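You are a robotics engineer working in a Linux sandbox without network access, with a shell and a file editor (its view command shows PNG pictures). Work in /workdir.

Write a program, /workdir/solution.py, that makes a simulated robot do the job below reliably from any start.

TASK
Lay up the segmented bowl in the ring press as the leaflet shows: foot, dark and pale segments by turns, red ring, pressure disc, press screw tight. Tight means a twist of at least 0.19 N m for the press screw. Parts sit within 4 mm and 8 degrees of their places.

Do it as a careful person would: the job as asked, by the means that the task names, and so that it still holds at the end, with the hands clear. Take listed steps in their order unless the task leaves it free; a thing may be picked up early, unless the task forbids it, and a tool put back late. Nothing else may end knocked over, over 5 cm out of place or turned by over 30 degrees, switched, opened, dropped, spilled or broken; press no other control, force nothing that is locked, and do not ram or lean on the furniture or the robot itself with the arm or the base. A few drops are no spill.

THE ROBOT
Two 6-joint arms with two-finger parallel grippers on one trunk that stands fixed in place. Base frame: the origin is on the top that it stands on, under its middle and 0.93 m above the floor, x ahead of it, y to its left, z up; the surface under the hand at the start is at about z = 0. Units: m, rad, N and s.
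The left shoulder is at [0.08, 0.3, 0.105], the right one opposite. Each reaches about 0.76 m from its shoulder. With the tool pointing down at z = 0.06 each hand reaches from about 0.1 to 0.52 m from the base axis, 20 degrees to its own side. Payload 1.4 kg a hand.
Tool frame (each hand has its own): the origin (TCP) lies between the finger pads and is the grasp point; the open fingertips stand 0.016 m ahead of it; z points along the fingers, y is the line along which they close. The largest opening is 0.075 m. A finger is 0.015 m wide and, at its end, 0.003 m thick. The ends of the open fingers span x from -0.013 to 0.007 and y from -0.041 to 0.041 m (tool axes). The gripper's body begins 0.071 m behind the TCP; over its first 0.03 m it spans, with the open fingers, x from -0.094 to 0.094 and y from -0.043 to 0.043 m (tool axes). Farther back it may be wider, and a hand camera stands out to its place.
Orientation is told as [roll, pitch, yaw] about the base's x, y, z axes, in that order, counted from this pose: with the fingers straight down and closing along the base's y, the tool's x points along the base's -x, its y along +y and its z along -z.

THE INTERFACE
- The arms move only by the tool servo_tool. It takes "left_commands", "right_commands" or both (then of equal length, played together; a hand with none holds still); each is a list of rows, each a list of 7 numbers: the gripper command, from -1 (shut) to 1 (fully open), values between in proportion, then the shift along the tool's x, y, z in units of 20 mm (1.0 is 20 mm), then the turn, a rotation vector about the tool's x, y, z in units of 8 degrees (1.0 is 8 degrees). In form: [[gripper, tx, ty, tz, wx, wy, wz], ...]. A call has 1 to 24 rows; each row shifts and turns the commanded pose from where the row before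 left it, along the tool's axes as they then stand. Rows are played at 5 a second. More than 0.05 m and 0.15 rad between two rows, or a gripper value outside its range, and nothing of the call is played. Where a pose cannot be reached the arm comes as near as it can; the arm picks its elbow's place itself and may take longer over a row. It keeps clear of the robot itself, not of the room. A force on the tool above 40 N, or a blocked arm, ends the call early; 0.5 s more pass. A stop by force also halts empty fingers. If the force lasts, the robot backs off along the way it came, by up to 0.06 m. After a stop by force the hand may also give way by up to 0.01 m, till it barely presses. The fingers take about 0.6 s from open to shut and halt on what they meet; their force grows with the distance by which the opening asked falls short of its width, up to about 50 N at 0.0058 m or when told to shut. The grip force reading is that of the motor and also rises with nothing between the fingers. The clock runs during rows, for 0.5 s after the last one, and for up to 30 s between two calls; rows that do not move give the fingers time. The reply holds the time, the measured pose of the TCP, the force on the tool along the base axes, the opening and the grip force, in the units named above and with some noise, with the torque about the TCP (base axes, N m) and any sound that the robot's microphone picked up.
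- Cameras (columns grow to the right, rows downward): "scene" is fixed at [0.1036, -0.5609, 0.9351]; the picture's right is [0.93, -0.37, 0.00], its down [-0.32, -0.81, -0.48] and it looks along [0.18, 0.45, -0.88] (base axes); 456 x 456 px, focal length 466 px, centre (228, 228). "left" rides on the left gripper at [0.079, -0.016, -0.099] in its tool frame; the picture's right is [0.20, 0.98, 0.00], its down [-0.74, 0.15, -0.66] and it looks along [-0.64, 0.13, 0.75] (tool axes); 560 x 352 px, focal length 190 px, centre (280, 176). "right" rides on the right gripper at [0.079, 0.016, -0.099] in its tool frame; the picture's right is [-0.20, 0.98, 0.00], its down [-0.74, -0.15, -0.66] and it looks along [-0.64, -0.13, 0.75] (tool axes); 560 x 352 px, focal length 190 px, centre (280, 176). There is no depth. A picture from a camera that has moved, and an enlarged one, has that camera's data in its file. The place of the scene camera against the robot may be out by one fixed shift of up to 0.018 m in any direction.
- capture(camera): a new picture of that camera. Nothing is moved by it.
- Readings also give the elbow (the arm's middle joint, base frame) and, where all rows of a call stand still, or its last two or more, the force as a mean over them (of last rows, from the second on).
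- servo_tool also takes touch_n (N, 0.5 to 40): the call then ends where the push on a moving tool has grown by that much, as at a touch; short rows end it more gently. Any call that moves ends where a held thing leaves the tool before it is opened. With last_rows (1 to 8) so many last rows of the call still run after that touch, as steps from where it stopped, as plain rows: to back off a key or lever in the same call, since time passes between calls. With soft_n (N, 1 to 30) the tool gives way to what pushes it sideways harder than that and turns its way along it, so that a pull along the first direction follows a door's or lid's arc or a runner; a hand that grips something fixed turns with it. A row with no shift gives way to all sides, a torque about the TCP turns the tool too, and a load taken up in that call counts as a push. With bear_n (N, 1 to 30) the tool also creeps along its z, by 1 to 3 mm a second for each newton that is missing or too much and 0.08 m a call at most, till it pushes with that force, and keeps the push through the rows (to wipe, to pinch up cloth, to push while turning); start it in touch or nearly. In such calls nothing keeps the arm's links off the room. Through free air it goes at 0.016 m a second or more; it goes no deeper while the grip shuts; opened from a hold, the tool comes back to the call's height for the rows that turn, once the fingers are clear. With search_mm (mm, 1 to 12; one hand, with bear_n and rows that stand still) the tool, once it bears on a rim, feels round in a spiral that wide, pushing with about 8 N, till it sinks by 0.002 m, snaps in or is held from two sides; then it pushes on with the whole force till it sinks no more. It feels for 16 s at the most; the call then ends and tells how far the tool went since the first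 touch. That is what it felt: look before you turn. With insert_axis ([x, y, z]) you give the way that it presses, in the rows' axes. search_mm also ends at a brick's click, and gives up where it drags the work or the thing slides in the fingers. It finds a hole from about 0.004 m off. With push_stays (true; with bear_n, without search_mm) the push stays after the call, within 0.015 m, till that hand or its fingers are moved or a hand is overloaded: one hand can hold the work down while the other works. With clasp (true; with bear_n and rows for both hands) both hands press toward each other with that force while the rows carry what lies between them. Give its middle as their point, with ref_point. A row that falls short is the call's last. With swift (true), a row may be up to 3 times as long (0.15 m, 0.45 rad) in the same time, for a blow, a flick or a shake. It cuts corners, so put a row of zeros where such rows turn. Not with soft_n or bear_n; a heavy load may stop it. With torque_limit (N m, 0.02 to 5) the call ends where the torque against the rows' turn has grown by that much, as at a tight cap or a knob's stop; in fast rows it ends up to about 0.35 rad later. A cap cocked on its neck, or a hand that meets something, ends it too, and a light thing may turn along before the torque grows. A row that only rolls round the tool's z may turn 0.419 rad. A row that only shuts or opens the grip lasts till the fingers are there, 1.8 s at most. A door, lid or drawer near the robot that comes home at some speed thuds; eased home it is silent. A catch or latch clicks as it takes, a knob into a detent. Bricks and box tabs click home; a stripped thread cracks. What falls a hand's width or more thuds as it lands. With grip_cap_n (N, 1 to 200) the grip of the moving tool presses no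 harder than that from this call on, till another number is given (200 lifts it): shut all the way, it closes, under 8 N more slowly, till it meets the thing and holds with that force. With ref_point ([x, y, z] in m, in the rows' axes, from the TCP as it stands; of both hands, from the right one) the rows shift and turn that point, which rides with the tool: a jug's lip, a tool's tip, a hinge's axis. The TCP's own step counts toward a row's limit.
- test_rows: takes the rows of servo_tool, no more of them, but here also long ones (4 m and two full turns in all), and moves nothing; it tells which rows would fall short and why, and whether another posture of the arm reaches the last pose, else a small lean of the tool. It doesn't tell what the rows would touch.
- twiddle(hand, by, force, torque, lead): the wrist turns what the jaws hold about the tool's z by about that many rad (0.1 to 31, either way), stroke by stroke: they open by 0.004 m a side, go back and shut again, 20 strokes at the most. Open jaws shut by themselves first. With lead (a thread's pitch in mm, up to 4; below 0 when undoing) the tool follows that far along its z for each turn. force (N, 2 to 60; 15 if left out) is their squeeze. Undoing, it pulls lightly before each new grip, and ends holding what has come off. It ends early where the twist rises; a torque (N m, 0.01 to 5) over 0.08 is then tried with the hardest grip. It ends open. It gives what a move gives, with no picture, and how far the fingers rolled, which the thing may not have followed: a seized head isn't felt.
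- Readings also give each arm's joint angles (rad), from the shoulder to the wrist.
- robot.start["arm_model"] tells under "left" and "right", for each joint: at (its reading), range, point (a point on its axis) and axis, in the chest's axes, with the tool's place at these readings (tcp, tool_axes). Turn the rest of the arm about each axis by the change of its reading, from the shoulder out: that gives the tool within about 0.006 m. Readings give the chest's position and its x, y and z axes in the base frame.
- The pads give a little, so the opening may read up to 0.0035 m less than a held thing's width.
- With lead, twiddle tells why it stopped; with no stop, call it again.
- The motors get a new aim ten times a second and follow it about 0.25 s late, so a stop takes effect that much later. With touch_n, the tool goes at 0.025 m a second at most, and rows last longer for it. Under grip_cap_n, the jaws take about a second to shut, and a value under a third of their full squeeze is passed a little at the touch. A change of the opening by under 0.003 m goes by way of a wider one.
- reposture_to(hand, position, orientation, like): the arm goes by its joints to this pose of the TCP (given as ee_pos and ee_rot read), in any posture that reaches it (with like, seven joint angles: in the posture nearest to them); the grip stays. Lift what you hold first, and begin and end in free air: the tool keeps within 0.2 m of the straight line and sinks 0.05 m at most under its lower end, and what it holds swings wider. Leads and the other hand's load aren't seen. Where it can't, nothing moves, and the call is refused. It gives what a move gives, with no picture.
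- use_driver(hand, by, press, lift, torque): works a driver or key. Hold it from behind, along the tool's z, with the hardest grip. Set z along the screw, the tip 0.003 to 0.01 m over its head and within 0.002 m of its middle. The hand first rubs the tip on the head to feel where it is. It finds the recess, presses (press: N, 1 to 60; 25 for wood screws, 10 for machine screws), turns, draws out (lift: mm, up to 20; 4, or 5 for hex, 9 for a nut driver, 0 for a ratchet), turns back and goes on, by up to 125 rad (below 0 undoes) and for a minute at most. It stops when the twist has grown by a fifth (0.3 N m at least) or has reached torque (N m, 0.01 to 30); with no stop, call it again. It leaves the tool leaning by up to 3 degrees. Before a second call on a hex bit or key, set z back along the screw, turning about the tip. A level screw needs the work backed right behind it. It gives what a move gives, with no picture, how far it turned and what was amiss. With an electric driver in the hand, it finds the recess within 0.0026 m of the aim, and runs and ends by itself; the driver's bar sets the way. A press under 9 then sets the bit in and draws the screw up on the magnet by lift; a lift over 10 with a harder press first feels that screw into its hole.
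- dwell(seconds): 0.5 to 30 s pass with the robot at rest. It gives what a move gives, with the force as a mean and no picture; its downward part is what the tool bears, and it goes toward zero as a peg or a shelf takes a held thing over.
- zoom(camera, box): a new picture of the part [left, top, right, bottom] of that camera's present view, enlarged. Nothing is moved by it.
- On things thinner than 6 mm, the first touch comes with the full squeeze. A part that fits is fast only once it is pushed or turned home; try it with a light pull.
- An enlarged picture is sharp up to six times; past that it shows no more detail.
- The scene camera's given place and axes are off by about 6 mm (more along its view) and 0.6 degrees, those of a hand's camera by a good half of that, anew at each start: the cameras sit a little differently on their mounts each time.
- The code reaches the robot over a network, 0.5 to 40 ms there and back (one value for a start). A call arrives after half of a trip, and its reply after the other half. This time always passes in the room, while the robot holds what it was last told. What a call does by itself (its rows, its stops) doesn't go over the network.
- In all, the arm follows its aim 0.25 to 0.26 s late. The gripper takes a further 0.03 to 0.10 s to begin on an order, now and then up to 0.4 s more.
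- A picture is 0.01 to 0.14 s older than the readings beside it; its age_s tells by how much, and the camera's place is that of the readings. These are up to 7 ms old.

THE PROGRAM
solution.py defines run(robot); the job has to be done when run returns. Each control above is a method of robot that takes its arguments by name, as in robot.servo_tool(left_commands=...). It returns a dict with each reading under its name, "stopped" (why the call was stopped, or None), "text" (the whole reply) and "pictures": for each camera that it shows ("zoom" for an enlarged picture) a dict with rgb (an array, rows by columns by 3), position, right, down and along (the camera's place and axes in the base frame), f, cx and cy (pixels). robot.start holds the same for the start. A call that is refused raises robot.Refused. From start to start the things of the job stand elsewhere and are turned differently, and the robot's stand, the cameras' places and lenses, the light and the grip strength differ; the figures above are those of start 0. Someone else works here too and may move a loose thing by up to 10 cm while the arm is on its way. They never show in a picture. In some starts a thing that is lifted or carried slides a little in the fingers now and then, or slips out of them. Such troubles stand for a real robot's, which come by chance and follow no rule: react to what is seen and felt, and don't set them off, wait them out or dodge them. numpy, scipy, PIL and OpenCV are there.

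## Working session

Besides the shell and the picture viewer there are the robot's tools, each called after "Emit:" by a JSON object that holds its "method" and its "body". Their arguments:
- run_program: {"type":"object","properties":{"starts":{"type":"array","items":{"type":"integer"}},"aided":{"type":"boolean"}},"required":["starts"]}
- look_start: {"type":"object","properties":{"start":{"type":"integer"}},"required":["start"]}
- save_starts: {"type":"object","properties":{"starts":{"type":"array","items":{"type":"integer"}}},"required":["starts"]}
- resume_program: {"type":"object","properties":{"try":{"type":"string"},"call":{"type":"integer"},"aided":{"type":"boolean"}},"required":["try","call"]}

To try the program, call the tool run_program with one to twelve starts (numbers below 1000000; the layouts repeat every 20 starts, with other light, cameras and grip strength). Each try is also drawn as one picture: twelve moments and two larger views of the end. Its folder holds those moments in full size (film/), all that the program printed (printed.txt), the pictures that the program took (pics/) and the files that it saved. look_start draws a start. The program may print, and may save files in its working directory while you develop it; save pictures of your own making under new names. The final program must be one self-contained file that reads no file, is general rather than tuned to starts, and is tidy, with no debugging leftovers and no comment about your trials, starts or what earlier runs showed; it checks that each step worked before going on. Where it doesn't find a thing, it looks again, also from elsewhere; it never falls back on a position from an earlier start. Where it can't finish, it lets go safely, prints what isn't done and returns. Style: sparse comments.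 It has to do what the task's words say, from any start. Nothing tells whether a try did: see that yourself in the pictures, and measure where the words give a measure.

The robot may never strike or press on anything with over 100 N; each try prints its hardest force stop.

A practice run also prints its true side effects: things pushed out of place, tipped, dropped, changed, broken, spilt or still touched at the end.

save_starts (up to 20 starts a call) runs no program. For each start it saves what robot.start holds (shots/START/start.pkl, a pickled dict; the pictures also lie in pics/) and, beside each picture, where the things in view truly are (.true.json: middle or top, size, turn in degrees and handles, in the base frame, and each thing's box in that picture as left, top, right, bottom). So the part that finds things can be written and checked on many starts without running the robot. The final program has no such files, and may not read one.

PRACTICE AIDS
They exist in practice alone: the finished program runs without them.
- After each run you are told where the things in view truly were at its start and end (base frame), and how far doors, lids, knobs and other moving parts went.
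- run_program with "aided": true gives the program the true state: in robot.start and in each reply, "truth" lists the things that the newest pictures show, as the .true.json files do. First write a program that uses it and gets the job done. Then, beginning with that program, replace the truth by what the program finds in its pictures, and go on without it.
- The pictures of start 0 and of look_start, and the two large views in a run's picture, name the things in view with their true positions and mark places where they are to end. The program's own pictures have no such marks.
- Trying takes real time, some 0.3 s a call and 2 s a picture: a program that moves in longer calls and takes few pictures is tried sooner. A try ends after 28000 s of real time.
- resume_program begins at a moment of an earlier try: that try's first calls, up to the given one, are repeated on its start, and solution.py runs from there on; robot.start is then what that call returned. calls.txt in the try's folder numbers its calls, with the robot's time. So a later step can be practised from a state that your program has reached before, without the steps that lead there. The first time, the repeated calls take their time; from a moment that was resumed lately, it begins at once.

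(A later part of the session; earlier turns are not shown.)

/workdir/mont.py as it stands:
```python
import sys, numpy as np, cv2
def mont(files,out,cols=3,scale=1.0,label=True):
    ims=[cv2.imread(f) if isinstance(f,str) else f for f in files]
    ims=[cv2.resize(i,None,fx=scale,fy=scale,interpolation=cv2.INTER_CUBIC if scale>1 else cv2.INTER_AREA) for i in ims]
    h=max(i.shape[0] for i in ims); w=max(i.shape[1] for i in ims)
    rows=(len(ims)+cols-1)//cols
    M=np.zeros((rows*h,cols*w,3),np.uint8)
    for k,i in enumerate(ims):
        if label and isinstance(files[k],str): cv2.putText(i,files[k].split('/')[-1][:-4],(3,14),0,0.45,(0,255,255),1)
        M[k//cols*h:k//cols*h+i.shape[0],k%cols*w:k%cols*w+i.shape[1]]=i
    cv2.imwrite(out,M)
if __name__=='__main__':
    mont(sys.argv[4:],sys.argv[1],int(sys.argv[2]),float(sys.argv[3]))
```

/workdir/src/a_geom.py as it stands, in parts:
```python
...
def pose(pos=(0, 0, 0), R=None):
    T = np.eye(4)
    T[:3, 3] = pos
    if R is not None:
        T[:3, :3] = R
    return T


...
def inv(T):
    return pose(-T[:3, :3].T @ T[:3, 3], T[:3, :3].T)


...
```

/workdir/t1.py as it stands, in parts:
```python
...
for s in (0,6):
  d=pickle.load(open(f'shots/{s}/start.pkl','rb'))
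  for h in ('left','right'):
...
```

Emit:
{"method": "run_program", "body": {"starts": [0,1,3,6]}}

```text
start 0: the program ran to its end; ended at 48 s after 94 calls; force stops 0; side effects: none; picture: runs/006_start0/film.png
truly, at the start (base frame, m): eight-sided bowl foot middle [0.443, 0.14, 0.018], turned 93.0 degrees; walnut bowl segment middle [0.188, 0.055, 0.013], turned 101.0 degrees; maple bowl segment middle [0.265, 0.23, 0.025], turned -90.0 degrees; walnut bowl segment middle [0.227, 0.344, 0.025], turned -139.0 degrees; maple bowl segment middle [0.29, 0.141, 0.025], turned -2.0 degrees; walnut bowl segment middle [0.335, 0.23, 0.025], turned -90.0 degrees; maple bowl segment middle [0.335, 0.315, 0.025], turned -90.0 degrees; walnut bowl segment middle [0.405, 0.236, 0.025], turned -90.0 degrees; maple bowl segment middle [0.43, 0.311, 0.025], turned 93.0 degrees; red bowl segment middle [0.178, -0.149, 0.013], turned 22.0 degrees; red bowl segment middle [0.269, -0.239, 0.025], turned 123.0 degrees; red bowl segment middle [0.182, -0.294, 0.013], turned 44.0 degrees; red bowl segment middle [0.241, -0.431, 0.013], turned 62.0 degrees; red bowl segment middle [0.358, -0.152, 0.025], turned 0.0 degrees; red bowl segment middle [0.358, -0.217, 0.025], turned 0.0 degrees; red bowl segment middle [0.358, -0.282, 0.025], turned 0.0 degrees
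truly, at the end (base frame, m): eight-sided bowl foot middle [0.443, 0.14, 0.018], turned 93.0 degrees; walnut bowl segment middle [0.188, 0.055, 0.013], turned 101.0 degrees; maple bowl segment middle [0.265, 0.23, 0.025], turned -90.0 degrees; walnut bowl segment middle [0.227, 0.344, 0.025], turned -139.0 degrees; maple bowl segment middle [0.29, 0.141, 0.025], turned -2.0 degrees; walnut bowl segment middle [0.335, 0.23, 0.025], turned -90.0 degrees; maple bowl segment middle [0.335, 0.315, 0.025], turned -90.0 degrees; walnut bowl segment middle [0.405, 0.236, 0.025], turned -90.0 degrees; maple bowl segment middle [0.43, 0.311, 0.025], turned 93.0 degrees; red bowl segment middle [0.182, -0.294, 0.013], turned 44.0 degrees; red bowl segment middle [0.241, -0.431, 0.013], turned 62.0 degrees; red bowl segment middle [0.358, -0.152, 0.025], turned 0.0 degrees; red bowl segment middle [0.358, -0.217, 0.025], turned 0.0 degrees; red bowl segment middle [0.358, -0.282, 0.025], turned 0.0 degrees; red bowl segment middle [0.349, -0.421, 0.013], turned -147.0 degrees; pressure disc middle [0.493, -0.22, 0.029], turned -90.0 degrees
real 83.20739793777466 from 6308.282502412796 sim 47.6

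start 1: the program ran to its end; ended at 46 s after 94 calls; force stops 0; side effects: none; picture: runs/006_start1/film.png
truly, at the start (base frame, m): eight-sided bowl foot middle [0.41, 0.147, 0.018], turned -90.0 degrees; walnut bowl segment middle [0.177, 0.208, 0.013], turned 89.0 degrees; maple bowl segment middle [0.265, 0.23, 0.025], turned -90.0 degrees; walnut bowl segment middle [0.252, 0.342, 0.025], turned -89.0 degrees; maple bowl segment middle [0.335, 0.145, 0.025], turned -90.0 degrees; walnut bowl segment middle [0.328, 0.241, 0.025], turned 5.0 degrees; maple bowl segment middle [0.334, 0.295, 0.025], turned -172.0 degrees; walnut bowl segment middle [0.405, 0.236, 0.025], turned -90.0 degrees; maple bowl segment middle [0.426, 0.387, 0.013], turned -8.0 degrees; red bowl segment middle [0.215, -0.091, 0.025], turned 40.0 degrees; red bowl segment middle [0.269, -0.227, 0.025], turned 175.0 degrees; red bowl segment middle [0.176, -0.288, 0.017], turned -159.0 degrees; red bowl segment middle [0.23, -0.365, 0.025], turned -46.0 degrees; red bowl segment middle [0.358, -0.152, 0.025], turned 0.0 degrees; red bowl segment middle [0.358, -0.217, 0.025], turned 0.0 degrees; red bowl segment middle [0.358, -0.282, 0.025], turned 0.0 degrees
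truly, at the end (base frame, m): eight-sided bowl foot middle [0.41, 0.147, 0.018], turned -90.0 degrees; walnut bowl segment middle [0.177, 0.208, 0.013], turned 89.0 degrees; maple bowl segment middle [0.265, 0.23, 0.025], turned -90.0 degrees; walnut bowl segment middle [0.252, 0.342, 0.025], turned -89.0 degrees; maple bowl segment middle [0.335, 0.145, 0.025], turned -90.0 degrees; walnut bowl segment middle [0.328, 0.241, 0.025], turned 5.0 degrees; maple bowl segment middle [0.334, 0.295, 0.025], turned -172.0 degrees; walnut bowl segment middle [0.405, 0.236, 0.025], turned -90.0 degrees; maple bowl segment middle [0.426, 0.387, 0.013], turned -8.0 degrees; red bowl segment middle [0.215, -0.091, 0.025], turned 40.0 degrees; red bowl segment middle [0.269, -0.227, 0.025], turned 175.0 degrees; red bowl segment middle [0.176, -0.288, 0.017], turned -159.0 degrees; red bowl segment middle [0.23, -0.365, 0.025], turned -46.0 degrees; red bowl segment middle [0.358, -0.152, 0.025], turned 0.0 degrees; red bowl segment middle [0.358, -0.282, 0.025], turned 0.0 degrees; red bowl segment middle [0.38, -0.35, 0.025], turned -22.0 degrees
real 81.12899541854858 from 6308.254973888397 sim 46.1

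start 3: the program ran to its end; ended at 38 s after 67 calls; force stops 0; side effects: none; picture: runs/006_start3/film.png
truly, at the start (base frame, m): eight-sided bowl foot middle [0.41, 0.047, 0.018], turned -90.0 degrees; walnut bowl segment middle [0.211, 0.028, 0.025], turned -62.0 degrees; maple bowl segment middle [0.171, 0.137, 0.013], turned -75.0 degrees; walnut bowl segment middle [0.199, 0.22, 0.02], turned -82.0 degrees; maple bowl segment middle [0.335, 0.045, 0.025], turned -90.0 degrees; walnut bowl segment middle [0.339, 0.111, 0.025], turned 172.0 degrees; maple bowl segment middle [0.333, 0.263, 0.025], turned -161.0 degrees; walnut bowl segment middle [0.405, 0.136, 0.025], turned -90.0 degrees; maple bowl segment middle [0.405, 0.22, 0.025], turned -90.0 degrees; red bowl segment middle [0.265, -0.317, 0.025], turned 0.0 degrees; red bowl segment middle [0.28, -0.418, 0.025], turned -55.0 degrees; red bowl segment middle [0.169, -0.449, 0.013], turned 82.0 degrees; red bowl segment middle [0.358, -0.252, 0.025], turned 0.0 degrees; red bowl segment middle [0.358, -0.317, 0.025], turned 0.0 degrees; red bowl segment middle [0.358, -0.382, 0.025], turned 0.0 degrees; red bowl segment middle [0.32, -0.505, 0.019], turned -31.0 degrees
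truly, at the end (base frame, m): eight-sided bowl foot middle [0.41, 0.047, 0.018], turned -90.0 degrees; walnut bowl segment middle [0.211, 0.028, 0.025], turned -62.0 degrees; maple bowl segment middle [0.171, 0.137, 0.013], turned -75.0 degrees; walnut bowl segment middle [0.199, 0.22, 0.02], turned -82.0 degrees; maple bowl segment middle [0.335, 0.045, 0.025], turned -90.0 degrees; walnut bowl segment middle [0.339, 0.111, 0.025], turned 172.0 degrees; maple bowl segment middle [0.333, 0.263, 0.025], turned -161.0 degrees; walnut bowl segment middle [0.405, 0.136, 0.025], turned -90.0 degrees; maple bowl segment middle [0.405, 0.22, 0.025], turned -90.0 degrees; red bowl segment middle [0.18, -0.243, 0.017], turned -163.0 degrees; red bowl segment middle [0.265, -0.317, 0.025], turned 0.0 degrees; red bowl segment middle [0.28, -0.418, 0.025], turned -55.0 degrees; red bowl segment middle [0.169, -0.449, 0.013], turned 82.0 degrees; red bowl segment middle [0.358, -0.252, 0.025], turned 0.0 degrees; red bowl segment middle [0.358, -0.317, 0.025], turned 0.0 degrees; red bowl segment middle [0.358, -0.382, 0.025], turned 0.0 degrees
unreachable [ 0.35 -0.1   0.14] None
unreachable [ 0.35 -0.1   0.13] None
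unreachable [ 0.35 -0.1   0.13] None
unreachable [ 0.35 -0.1   0.1 ] None
unreachable [ 0.3265213  -0.06761558  0.1       ] None
unreachable [ 0.32065162 -0.05951948  0.1       ] None
unreachable [ 0.3265213  -0.06761558  0.1       ] None
unreachable [ 0.35 -0.1   0.1 ] None
unreachable [ 0.30304259 -0.03523116  0.16      ] [ 9.43244174e-01  8.33053733e-01  4.79185352e-01  1.74208711e+00
  1.57077506e+00 -2.43032439e-04]
real 62.04031586647034 from 6309.302529096603 sim 37.8

start 6: the program ran to its end; ended at 36 s after 62 calls; force stops 0; side effects: none; picture: runs/006_start6/film.png
truly, at the start (base frame, m): eight-sided bowl foot middle [0.41, -0.053, 0.018], turned -90.0 degrees; walnut bowl segment middle [0.177, -0.095, 0.013], turned -120.0 degrees; maple bowl segment middle [0.201, 0.01, 0.022], turned 24.0 degrees; walnut bowl segment middle [0.188, 0.142, 0.013], turned 12.0 degrees; maple bowl segment middle [0.335, -0.055, 0.025], turned -90.0 degrees; walnut bowl segment middle [0.33, 0.012, 0.025], turned 44.0 degrees; maple bowl segment middle [0.335, 0.115, 0.025], turned -90.0 degrees; walnut bowl segment middle [0.405, 0.036, 0.025], turned -90.0 degrees; maple bowl segment middle [0.418, 0.148, 0.025], turned -163.0 degrees; red bowl segment middle [0.174, -0.386, 0.013], turned 121.0 degrees; red bowl segment middle [0.265, -0.417, 0.025], turned 0.0 degrees; red bowl segment middle [0.193, -0.491, 0.013], turned 88.0 degrees; red bowl segment middle [0.185, -0.594, 0.013], turned -100.0 degrees; red bowl segment middle [0.358, -0.352, 0.025], turned 0.0 degrees; red bowl segment middle [0.354, -0.409, 0.025], turned -28.0 degrees; red bowl segment middle [0.358, -0.482, 0.025], turned 0.0 degrees
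truly, at the end (base frame, m): eight-sided bowl foot middle [0.41, -0.053, 0.018], turned -90.0 degrees; walnut bowl segment middle [0.177, -0.095, 0.013], turned -120.0 degrees; maple bowl segment middle [0.201, 0.01, 0.022], turned 24.0 degrees; walnut bowl segment middle [0.188, 0.142, 0.013], turned 12.0 degrees; maple bowl segment middle [0.335, -0.055, 0.025], turned -90.0 degrees; walnut bowl segment middle [0.33, 0.012, 0.025], turned 44.0 degrees; maple bowl segment middle [0.335, 0.115, 0.025], turned -90.0 degrees; walnut bowl segment middle [0.405, 0.036, 0.025], turned -90.0 degrees; maple bowl segment middle [0.418, 0.148, 0.025], turned -163.0 degrees; red bowl segment middle [0.174, -0.386, 0.013], turned 121.0 degrees; red bowl segment middle [0.265, -0.417, 0.025], turned 0.0 degrees; red bowl segment middle [0.193, -0.491, 0.013], turned 88.0 degrees; red bowl segment middle [0.185, -0.594, 0.013], turned -100.0 degrees; red bowl segment middle [0.358, -0.352, 0.025], turned 0.0 degrees; red bowl segment middle [0.354, -0.409, 0.025], turned -28.0 degrees; red bowl segment middle [0.358, -0.482, 0.025], turned 0.0 degrees
unreachable [ 0.3  -0.12  0.19] None
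real 59.20167660713196 from 6308.385204076767 sim 35.5
```

```bash
cd /workdir; for d in $(ls -d runs/* | tail -4); do echo $d; cat $d/printed.txt; done
```

```text
runs/006_start0
real 83.20739793777466 from 6308.282502412796 sim 47.6
runs/006_start1
real 81.12899541854858 from 6308.254973888397 sim 46.1
runs/006_start3
unreachable [ 0.35 -0.1   0.14] None
unreachable [ 0.35 -0.1   0.13] None
unreachable [ 0.35 -0.1   0.13] None
unreachable [ 0.35 -0.1   0.1 ] None
unreachable [ 0.3265213  -0.06761558  0.1       ] None
unreachable [ 0.32065162 -0.05951948  0.1       ] None
unreachable [ 0.3265213  -0.06761558  0.1       ] None
unreachable [ 0.35 -0.1   0.1 ] None
unreachable [ 0.30304259 -0.03523116  0.16      ] [ 9.43244174e-01  8.33053733e-01  4.79185352e-01  1.74208711e+00
  1.57077506e+00 -2.43032439e-04]
real 62.04031586647034 from 6309.302529096603 sim 37.8
runs/006_start6
unreachable [ 0.3  -0.12  0.19] None
real 59.20167660713196 from 6308.385204076767 sim 35.5
```

```bash
cd /workdir; cat > lg.py <<'E'
import pickle,sys; sys.path.insert(0,'/workdir/src')
import numpy as np, cv2
from mont import mont
def load(r): return pickle.load(open(f'/workdir/runs/{r}/log.pkl','rb'))
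def show(ims,cols=3,scale=1,out='v/a.png'): mont([np.ascontiguousarray(i[...,::-1]) for i in ims],out,cols,scale)
E
python3 -c "
from lg import *
L=load('006_start0')['log']
ims=[e['pic']['rgb'] for e in L if e['tag'] in('f75','f40','f10')][:3]+[e['pic']['rgb'] for e in L if e['tag']=='survey'][:6]+[e['pic']['rgb'] for e in L if e['tag']=='press'][1:10:3]+[e['pic']['rgb'] for e in L if e['tag']=='pressz'][1:10:3]
show(ims,3,1)
"
```

```text
(no output)
```

View /workdir/v/a.png

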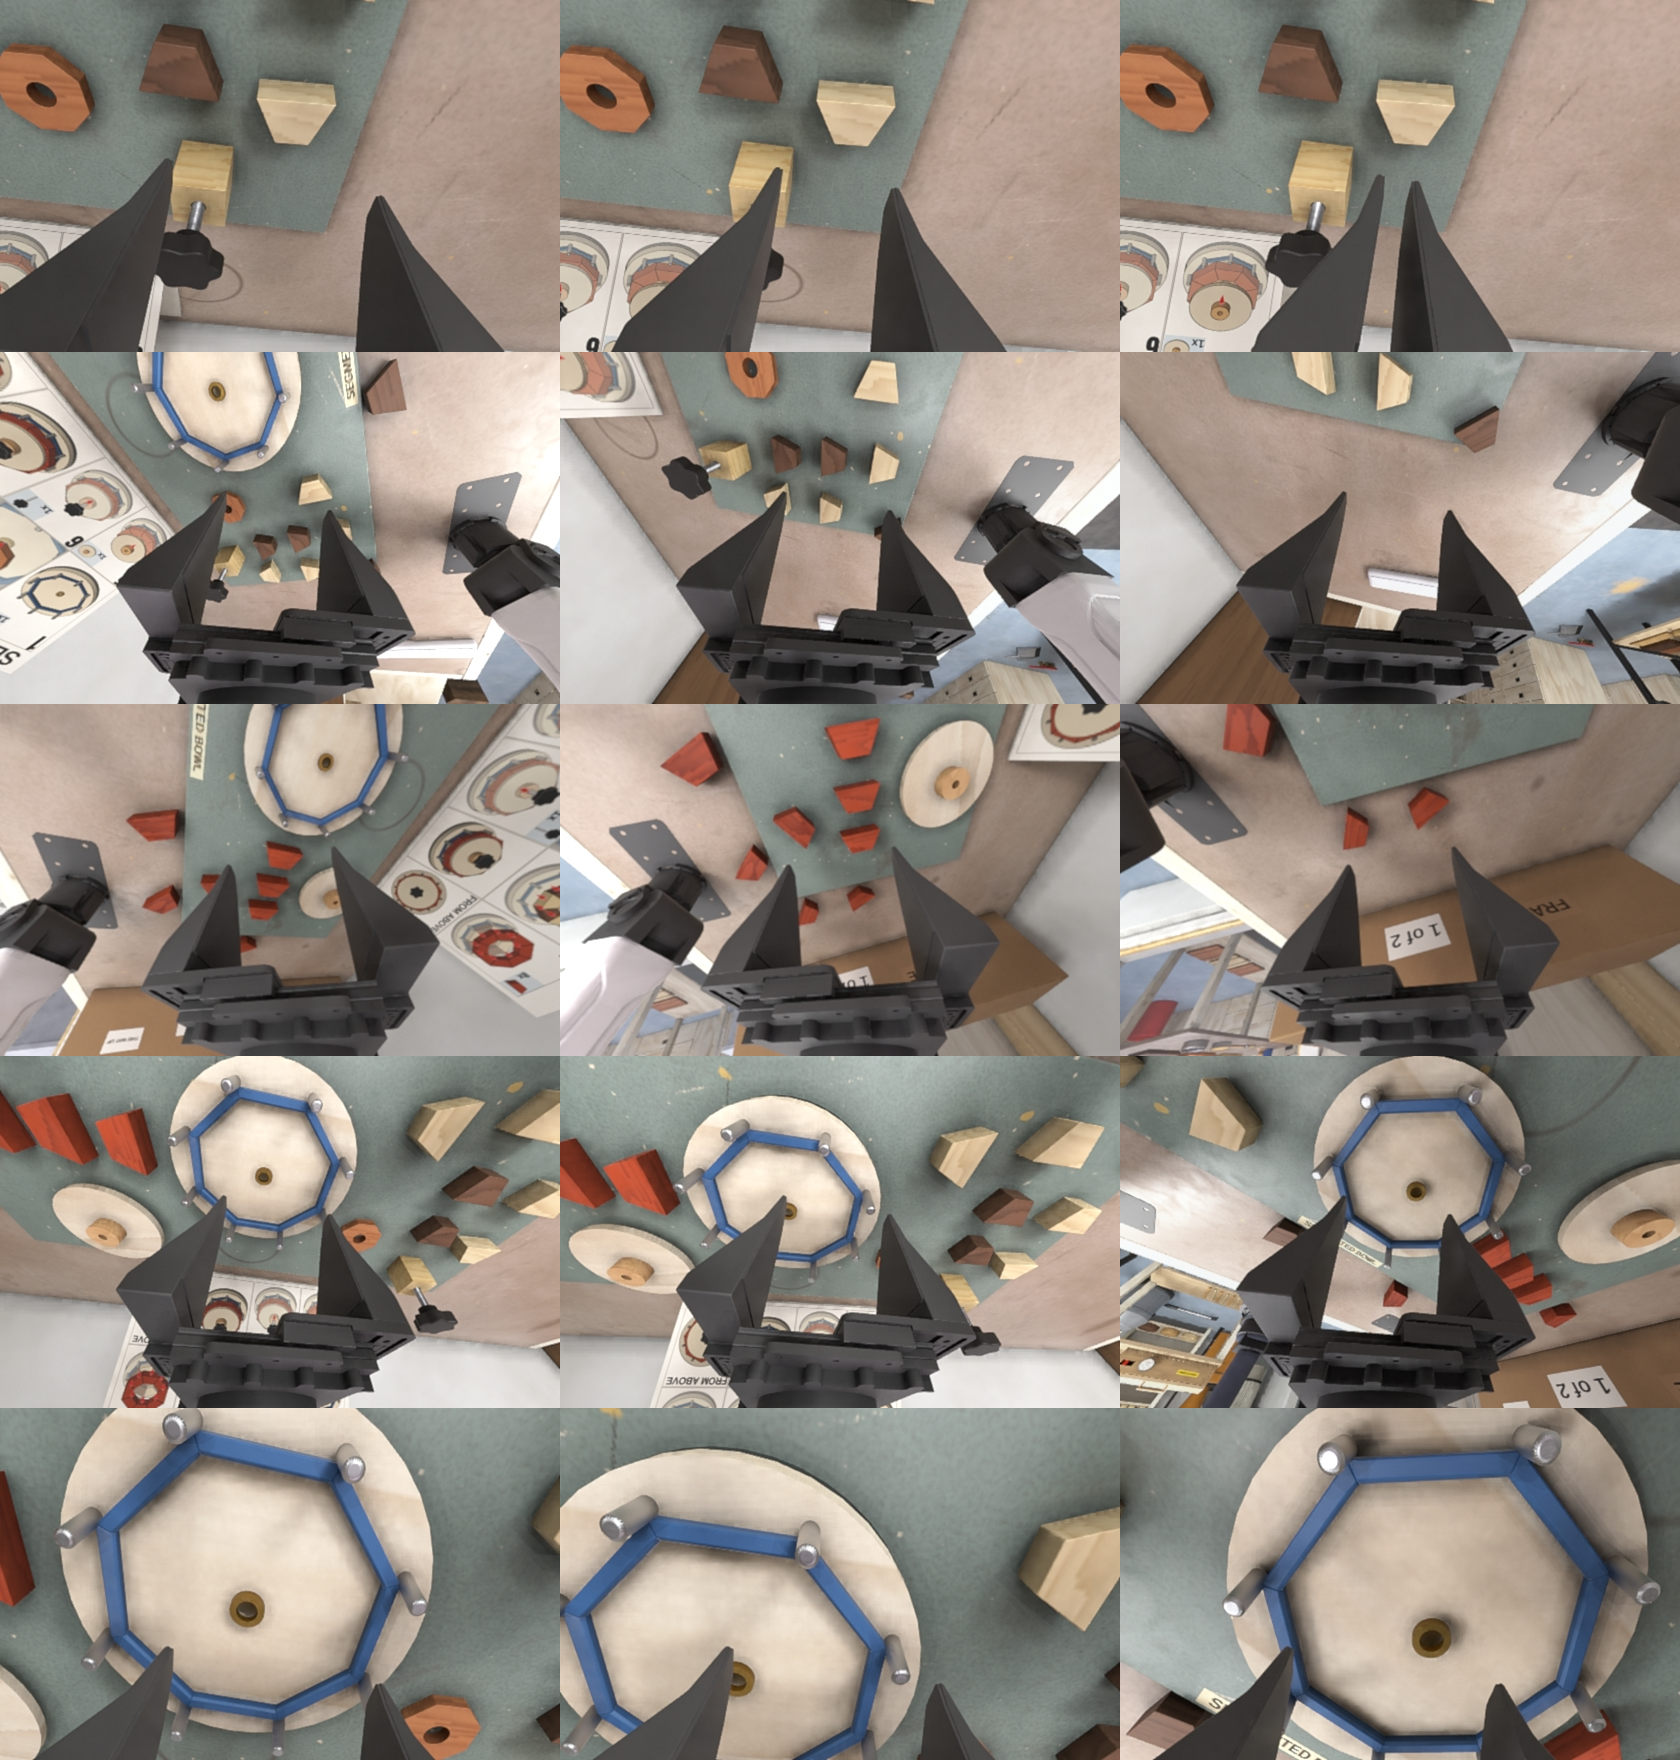

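```bash
cd /workdir; python3 -c "
from lg import *
ims=[]
for s in (0,1,3,6):
    L=load('006_start%d'%s)['log']
    ims+=[e['pic']['rgb'] for e in L if e['tag']=='scenez'][1:]
show(ims,4,1)
"
```

```text
(no output)
```

View /workdir/v/a.png

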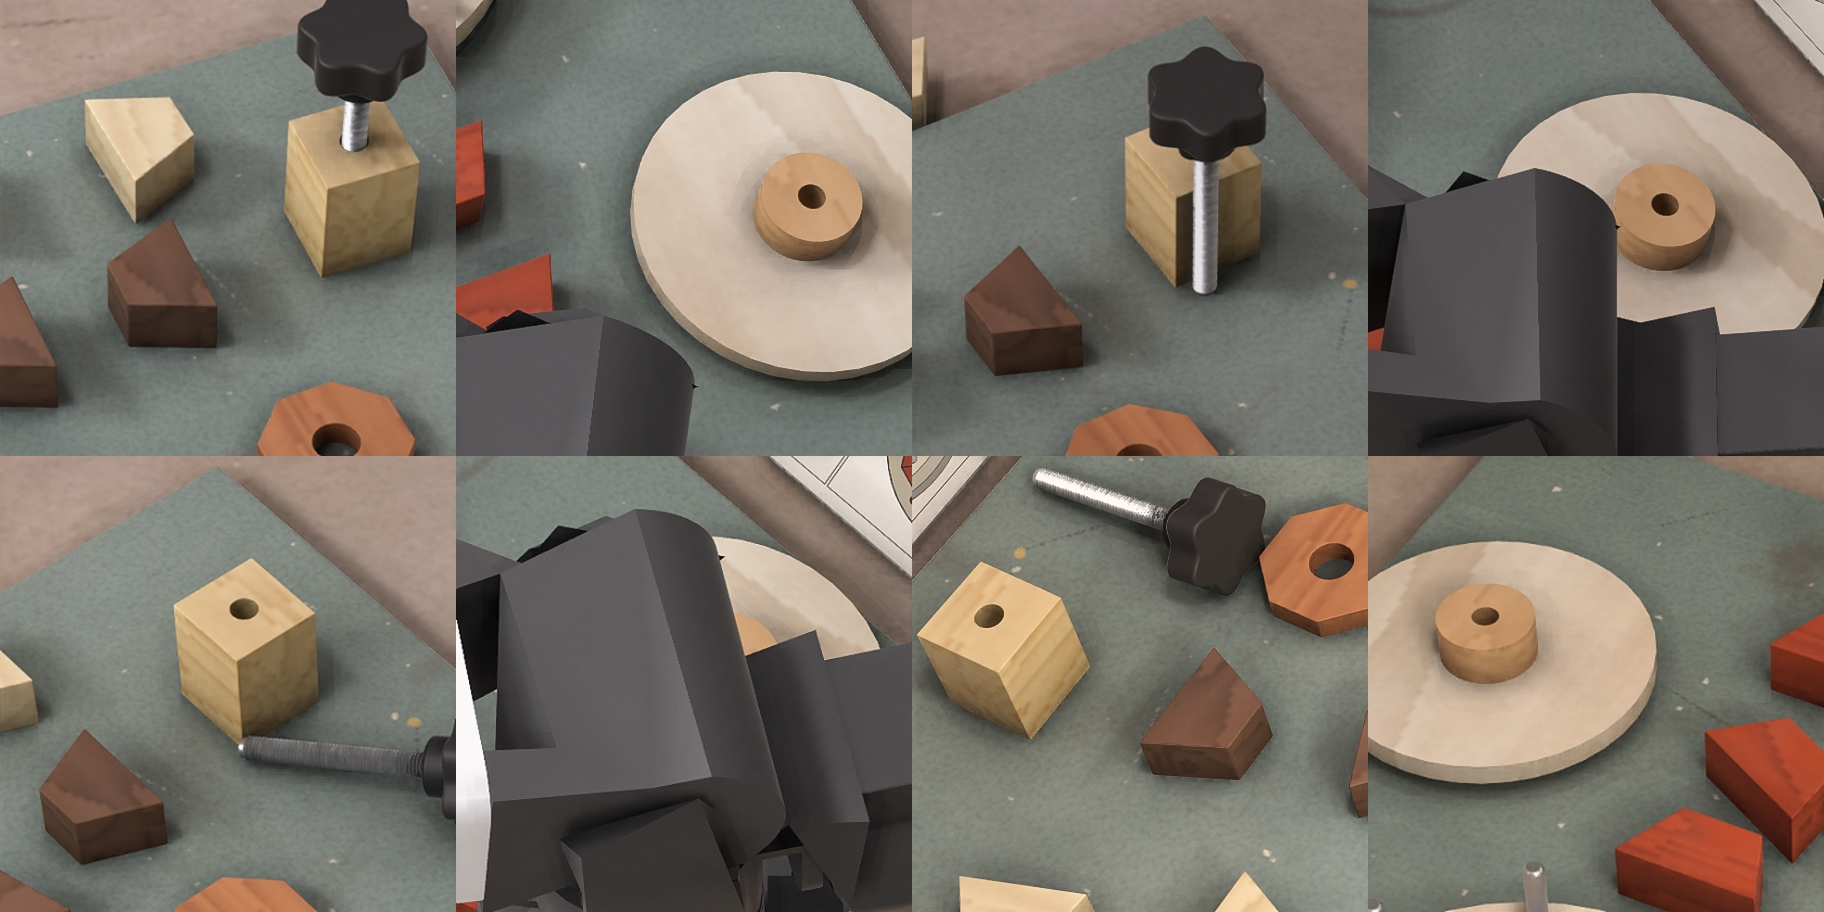

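```bash
cd /workdir; python3 -c "
from lg import *
L=load('006_start0')['log']
g=lambda i:(255*(i/255.)**0.55).astype(np.uint8)
a=[e['pic']['rgb'] for e in L if e['tag'] in('f75',)][0]
b=[e['pic']['rgb'] for e in L if e['tag']=='survey'][2]
print([ (e['gap'],e['pic']['f'],e['pic']['cx'],e['pic']['cy']) for e in L if e['tag'] in('f75','f40','f10')])
show([cv2.resize(g(b[120:352,90:460]),None,fx=4,fy=4,interpolation=cv2.INTER_CUBIC),cv2.resize(g(a[140:260,100:470]),None,fx=4,fy=4,interpolation=cv2.INTER_CUBIC)],1,1)
im=cv2.imread('v/a.png'); cv2.imwrite('v/a.png',im[:928+480])
"
```

```text
[(0.075, 379.7, 280.0, 232.0), (0.0399, 379.7, 280.0, 232.0), (0.01, 379.7, 280.0, 232.0), (0.075, 379.7, 280.0, 232.0), (0.0402, 379.7, 280.0, 232.0), (0.01, 379.7, 280.0, 232.0)]
```

View /workdir/v/a.png

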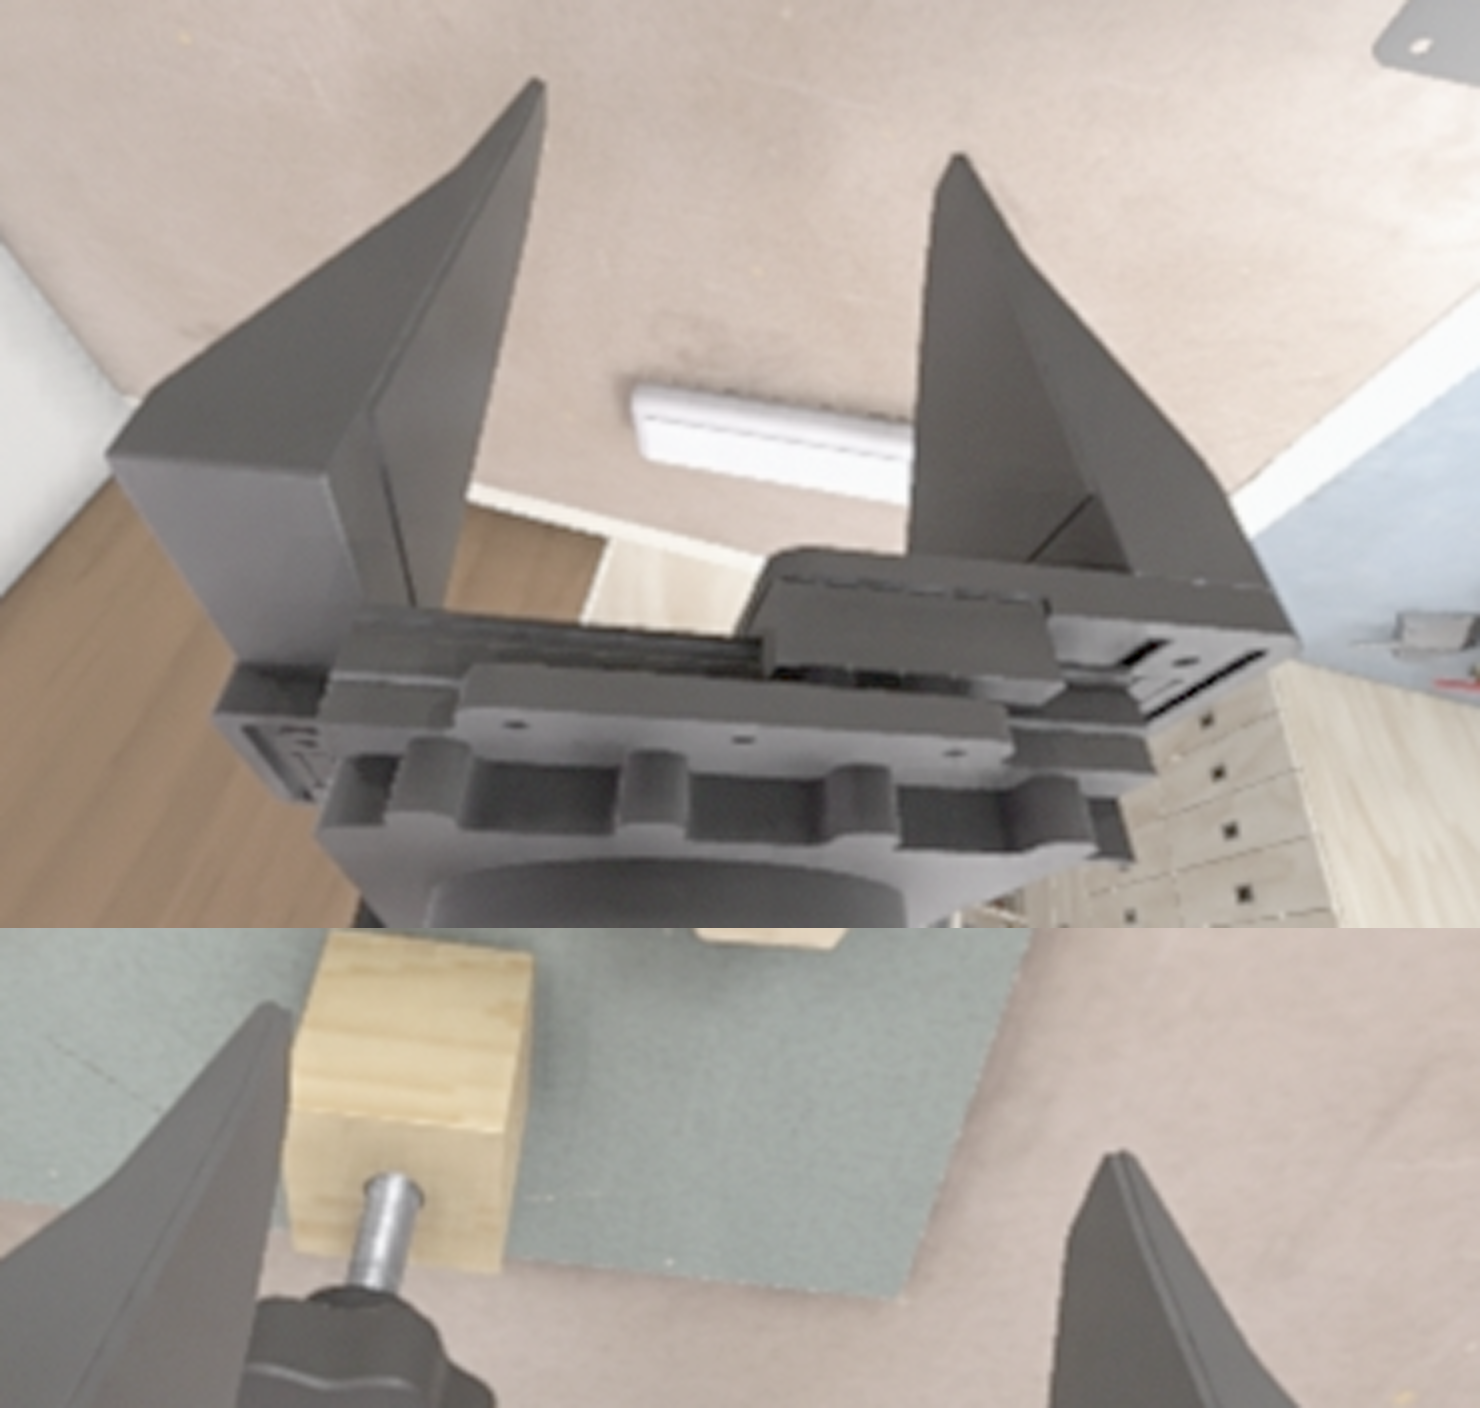

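```bash
cd /workdir; cat > t2.py <<'E'
from lg import *
from a_geom import *
np.set_printoptions(precision=1,suppress=True,linewidth=150)
L=load('006_start0')['log']
e=[e for e in L if e['tag']=='survey'][2]; p=e['pic']
C=inv(e['T'])@pose(p['position'],np.array([p['right'],p['down'],p['along']]).T)
def ray(u,v):
    u=u/4+90; v=v/4+120
    return C[:3,:3]@np.array([(u-280)/p['f'],(v-176)/p['f'],1])
def onplane(u,v,y):
    d=ray(u,v); return (C[:3,3]+d*(y-C[1,3])/d[1])*1000
for n,uv in dict(tipf=(957,155),tipb=(936,195),back=(907,553),front=(1135,572),padtop1=(1095,495),padtop2=(1030,560)).items(): print(n,onplane(*uv,0.0375))
for n,uv in dict(tipf=(539,80),tipb=(547,90),back=(445,610),front=(330,475),padtop=(372,410)).items(): print(n,onplane(*uv,-0.0375))
def tri(a,b):
    M=np.diag([1,-1,1]); o1=C[:3,3]; o2=M@o1; d1=ray(*a); d2=M@ray(*b)
    t=np.linalg.lstsq(np.c_[d1,-d2],o2-o1,rcond=None)[0]
    return (o1+t[0]*d1)*1000,(o2+t[1]*d2)*1000
print(tri((957,155),(539,80)),tri((965,155),(531,79)),tri((1030,260),(457,172)),tri((1210,470),(155,390)))
E
python3 t2.py
```

```text
tipf [ 3.7 37.5 16.8]
tipb [-7.1 37.5 17.9]
back [-48.4  37.5 -35.3]
front [  9.9  37.5 -64.6]
padtop1 [  8.   37.5 -55.1]
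padtop2 [ -8.9  37.5 -54.7]
tipf [ 12.3 -37.5   3.9]
tipb [  6.4 -37.5  10.5]
back [-42.3 -37.5 -53.9]
front [ 21.  -37.5 -69.1]
padtop [ 18.6 -37.5 -61.6]
(array([-3. , 42.3, 27.3]), array([-2.8, 42.3, 27.5])) (array([-2.3, 43.6, 26.7]), array([-2.4, 43.6, 26.7])) (array([-0.3, 47.7, -5.7]), array([-0.6, 47.7, -5.9])) (array([-10.4,  73.2, -36.6]), array([-13.1,  74.4, -42. ]))
```

```bash
cd /workdir; cat > t3.py <<'E'
from lg import *
import json, collections
from a_geom import *
np.set_printoptions(precision=2,suppress=True,linewidth=170)
S=collections.defaultdict(list)
can=np.full((900,1400,3),30,np.uint8)
for s in range(20):
    d=pickle.load(open(f'shots/{s}/start.pkl','rb'))
    for c in ('left','right','scene'):
        im=d['pictures'][c]['rgb']; f=np.log(cv2.GaussianBlur(im.astype(np.float32),(0,0),0.8)+4)
        a=f[...,0]-f[...,1]; b=f[...,1]-f[...,2]
        mat=(a<-0.02)&(b>-0.03)&(b<0.2)&(f[...,1]>4.2)
        m=np.array([np.median(a[mat]),np.median(b[mat]),np.median(f[...,1][mat])]); S['mat_'+c[0]].append(m)
        if c!='scene':
            g=f[320:345,240:320].reshape(-1,3).mean(0); S['grip'].append([g[0]-g[1],g[1]-g[2],g[1]]); S['grip-mat'].append(np.array(S['grip'][-1])-m)
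        for t in json.load(open(f'shots/{s}/pics/000_{c}.true.json'))['things']:
            if 'box' not in t: continue
            l,tp,r,bt=t['box']; w=r-l; h=bt-tp
            if c!='scene' and (tp<3 or min(w,h)<25): continue
            sl=(slice(int(tp+.3*h),int(bt-.3*h)),slice(int(l+.3*w),int(r-.3*w)))
            if 'foot' in t['name']: sl=(slice(int(tp+.3*h),int(bt-.3*h)),slice(int(l+.12*w),int(l+.3*w)))
            v=np.array([np.median(a[sl]),np.median(b[sl]),np.median(f[...,1][sl])])
            S[t['name'][:5]+'_'+('s' if c=='scene' else 'h')].append(v-[m[0],m[1],m[2]])
            for x,y in zip((a[sl]-m[0]).ravel()[::7],(b[sl]-m[1]).ravel()[::7]):
                cv2.circle(can,(int(100+x*900),int(800-y*900)),1,tuple(int(k) for k in dict(walnu=(60,90,160),maple=(150,230,255),eight=(0,160,255),press=(255,255,255)).get(t['name'][:5],(0,0,255))),-1)
        if c!='scene':
            sl=(slice(10,100,6),slice(480,550,6)) if c=='left' else (slice(10,100,6),slice(10,80,6))
            v=np.array([np.median(a[sl]),np.median(b[sl]),np.median(f[...,1][sl])]); S['table'].append(v-m)
            for x,y in zip((a[sl]-m[0]).ravel(),(b[sl]-m[1]).ravel()): cv2.circle(can,(int(100+x*900),int(800-y*900)),1,(255,100,255),-1)
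for k,v in sorted(S.items()): print(k.ljust(9),len(v),*np.percentile(v,[3,50,97],axis=0).T)
for x in np.arange(0,1.4,.1): cv2.putText(can,'%.1f'%x,(int(100+x*900),890),0,.5,(255,255,255)); cv2.putText(can,'%.1f'%x,(5,int(800-x*900)),0,.5,(255,255,255))
cv2.imwrite('v/a.png',cv2.resize(can,None,fx=.7,fy=.7,interpolation=cv2.INTER_AREA))
E
python3 t3.py
```

```text
eight_h   18 [0.47 0.48 0.52] [0.31 0.32 0.33] [-0.35 -0.08 -0.02]
eight_s   18 [0.1  0.48 0.5 ] [-0.05  0.3   0.33] [-0.21 -0.08  0.36]
grip      40 [-0.04  0.02  0.08] [-0.05 -0.01  0.02] [3.79 3.97 4.16]
grip-mat  40 [0.07 0.08 0.1 ] [-0.07 -0.06 -0.05] [-1.07 -0.92 -0.78]
maple_h   28 [0.16 0.18 0.21] [0.13 0.14 0.18] [0.23 0.38 0.5 ]
maple_s   77 [0.12 0.19 0.21] [0.08 0.16 0.19] [-0.14  0.42  0.61]
mat_l     20 [-0.11 -0.06 -0.02] [0.02 0.05 0.08] [4.77 4.92 5.02]
mat_r     20 [-0.1  -0.07 -0.03] [0.02 0.05 0.08] [4.73 4.88 5.06]
mat_s     20 [-0.07 -0.05 -0.03] [0.03 0.06 0.08] [4.65 4.79 4.98]
press_h   1 [0.14 0.14 0.14] [0.05 0.05 0.05] [0.32 0.32 0.32]
press_s   1 [0.2 0.2 0.2] [0.11 0.11 0.11] [0.26 0.26 0.26]
red b_h   51 [0.8  0.84 0.9 ] [0.23 0.26 0.34] [-0.97 -0.48 -0.33]
red b_s   134 [0.67 0.85 0.93] [0.13 0.27 0.36] [-1.15 -0.6  -0.37]
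table     40 [0.18 0.2  0.23] [0.03 0.05 0.09] [-0.3   0.11  0.29]
walnu_h   20 [0.34 0.37 0.39] [0.12 0.14 0.18] [-0.92 -0.5  -0.41]
walnu_s   79 [0.25 0.36 0.38] [0.04 0.13 0.17] [-0.72 -0.39 -0.11]
```

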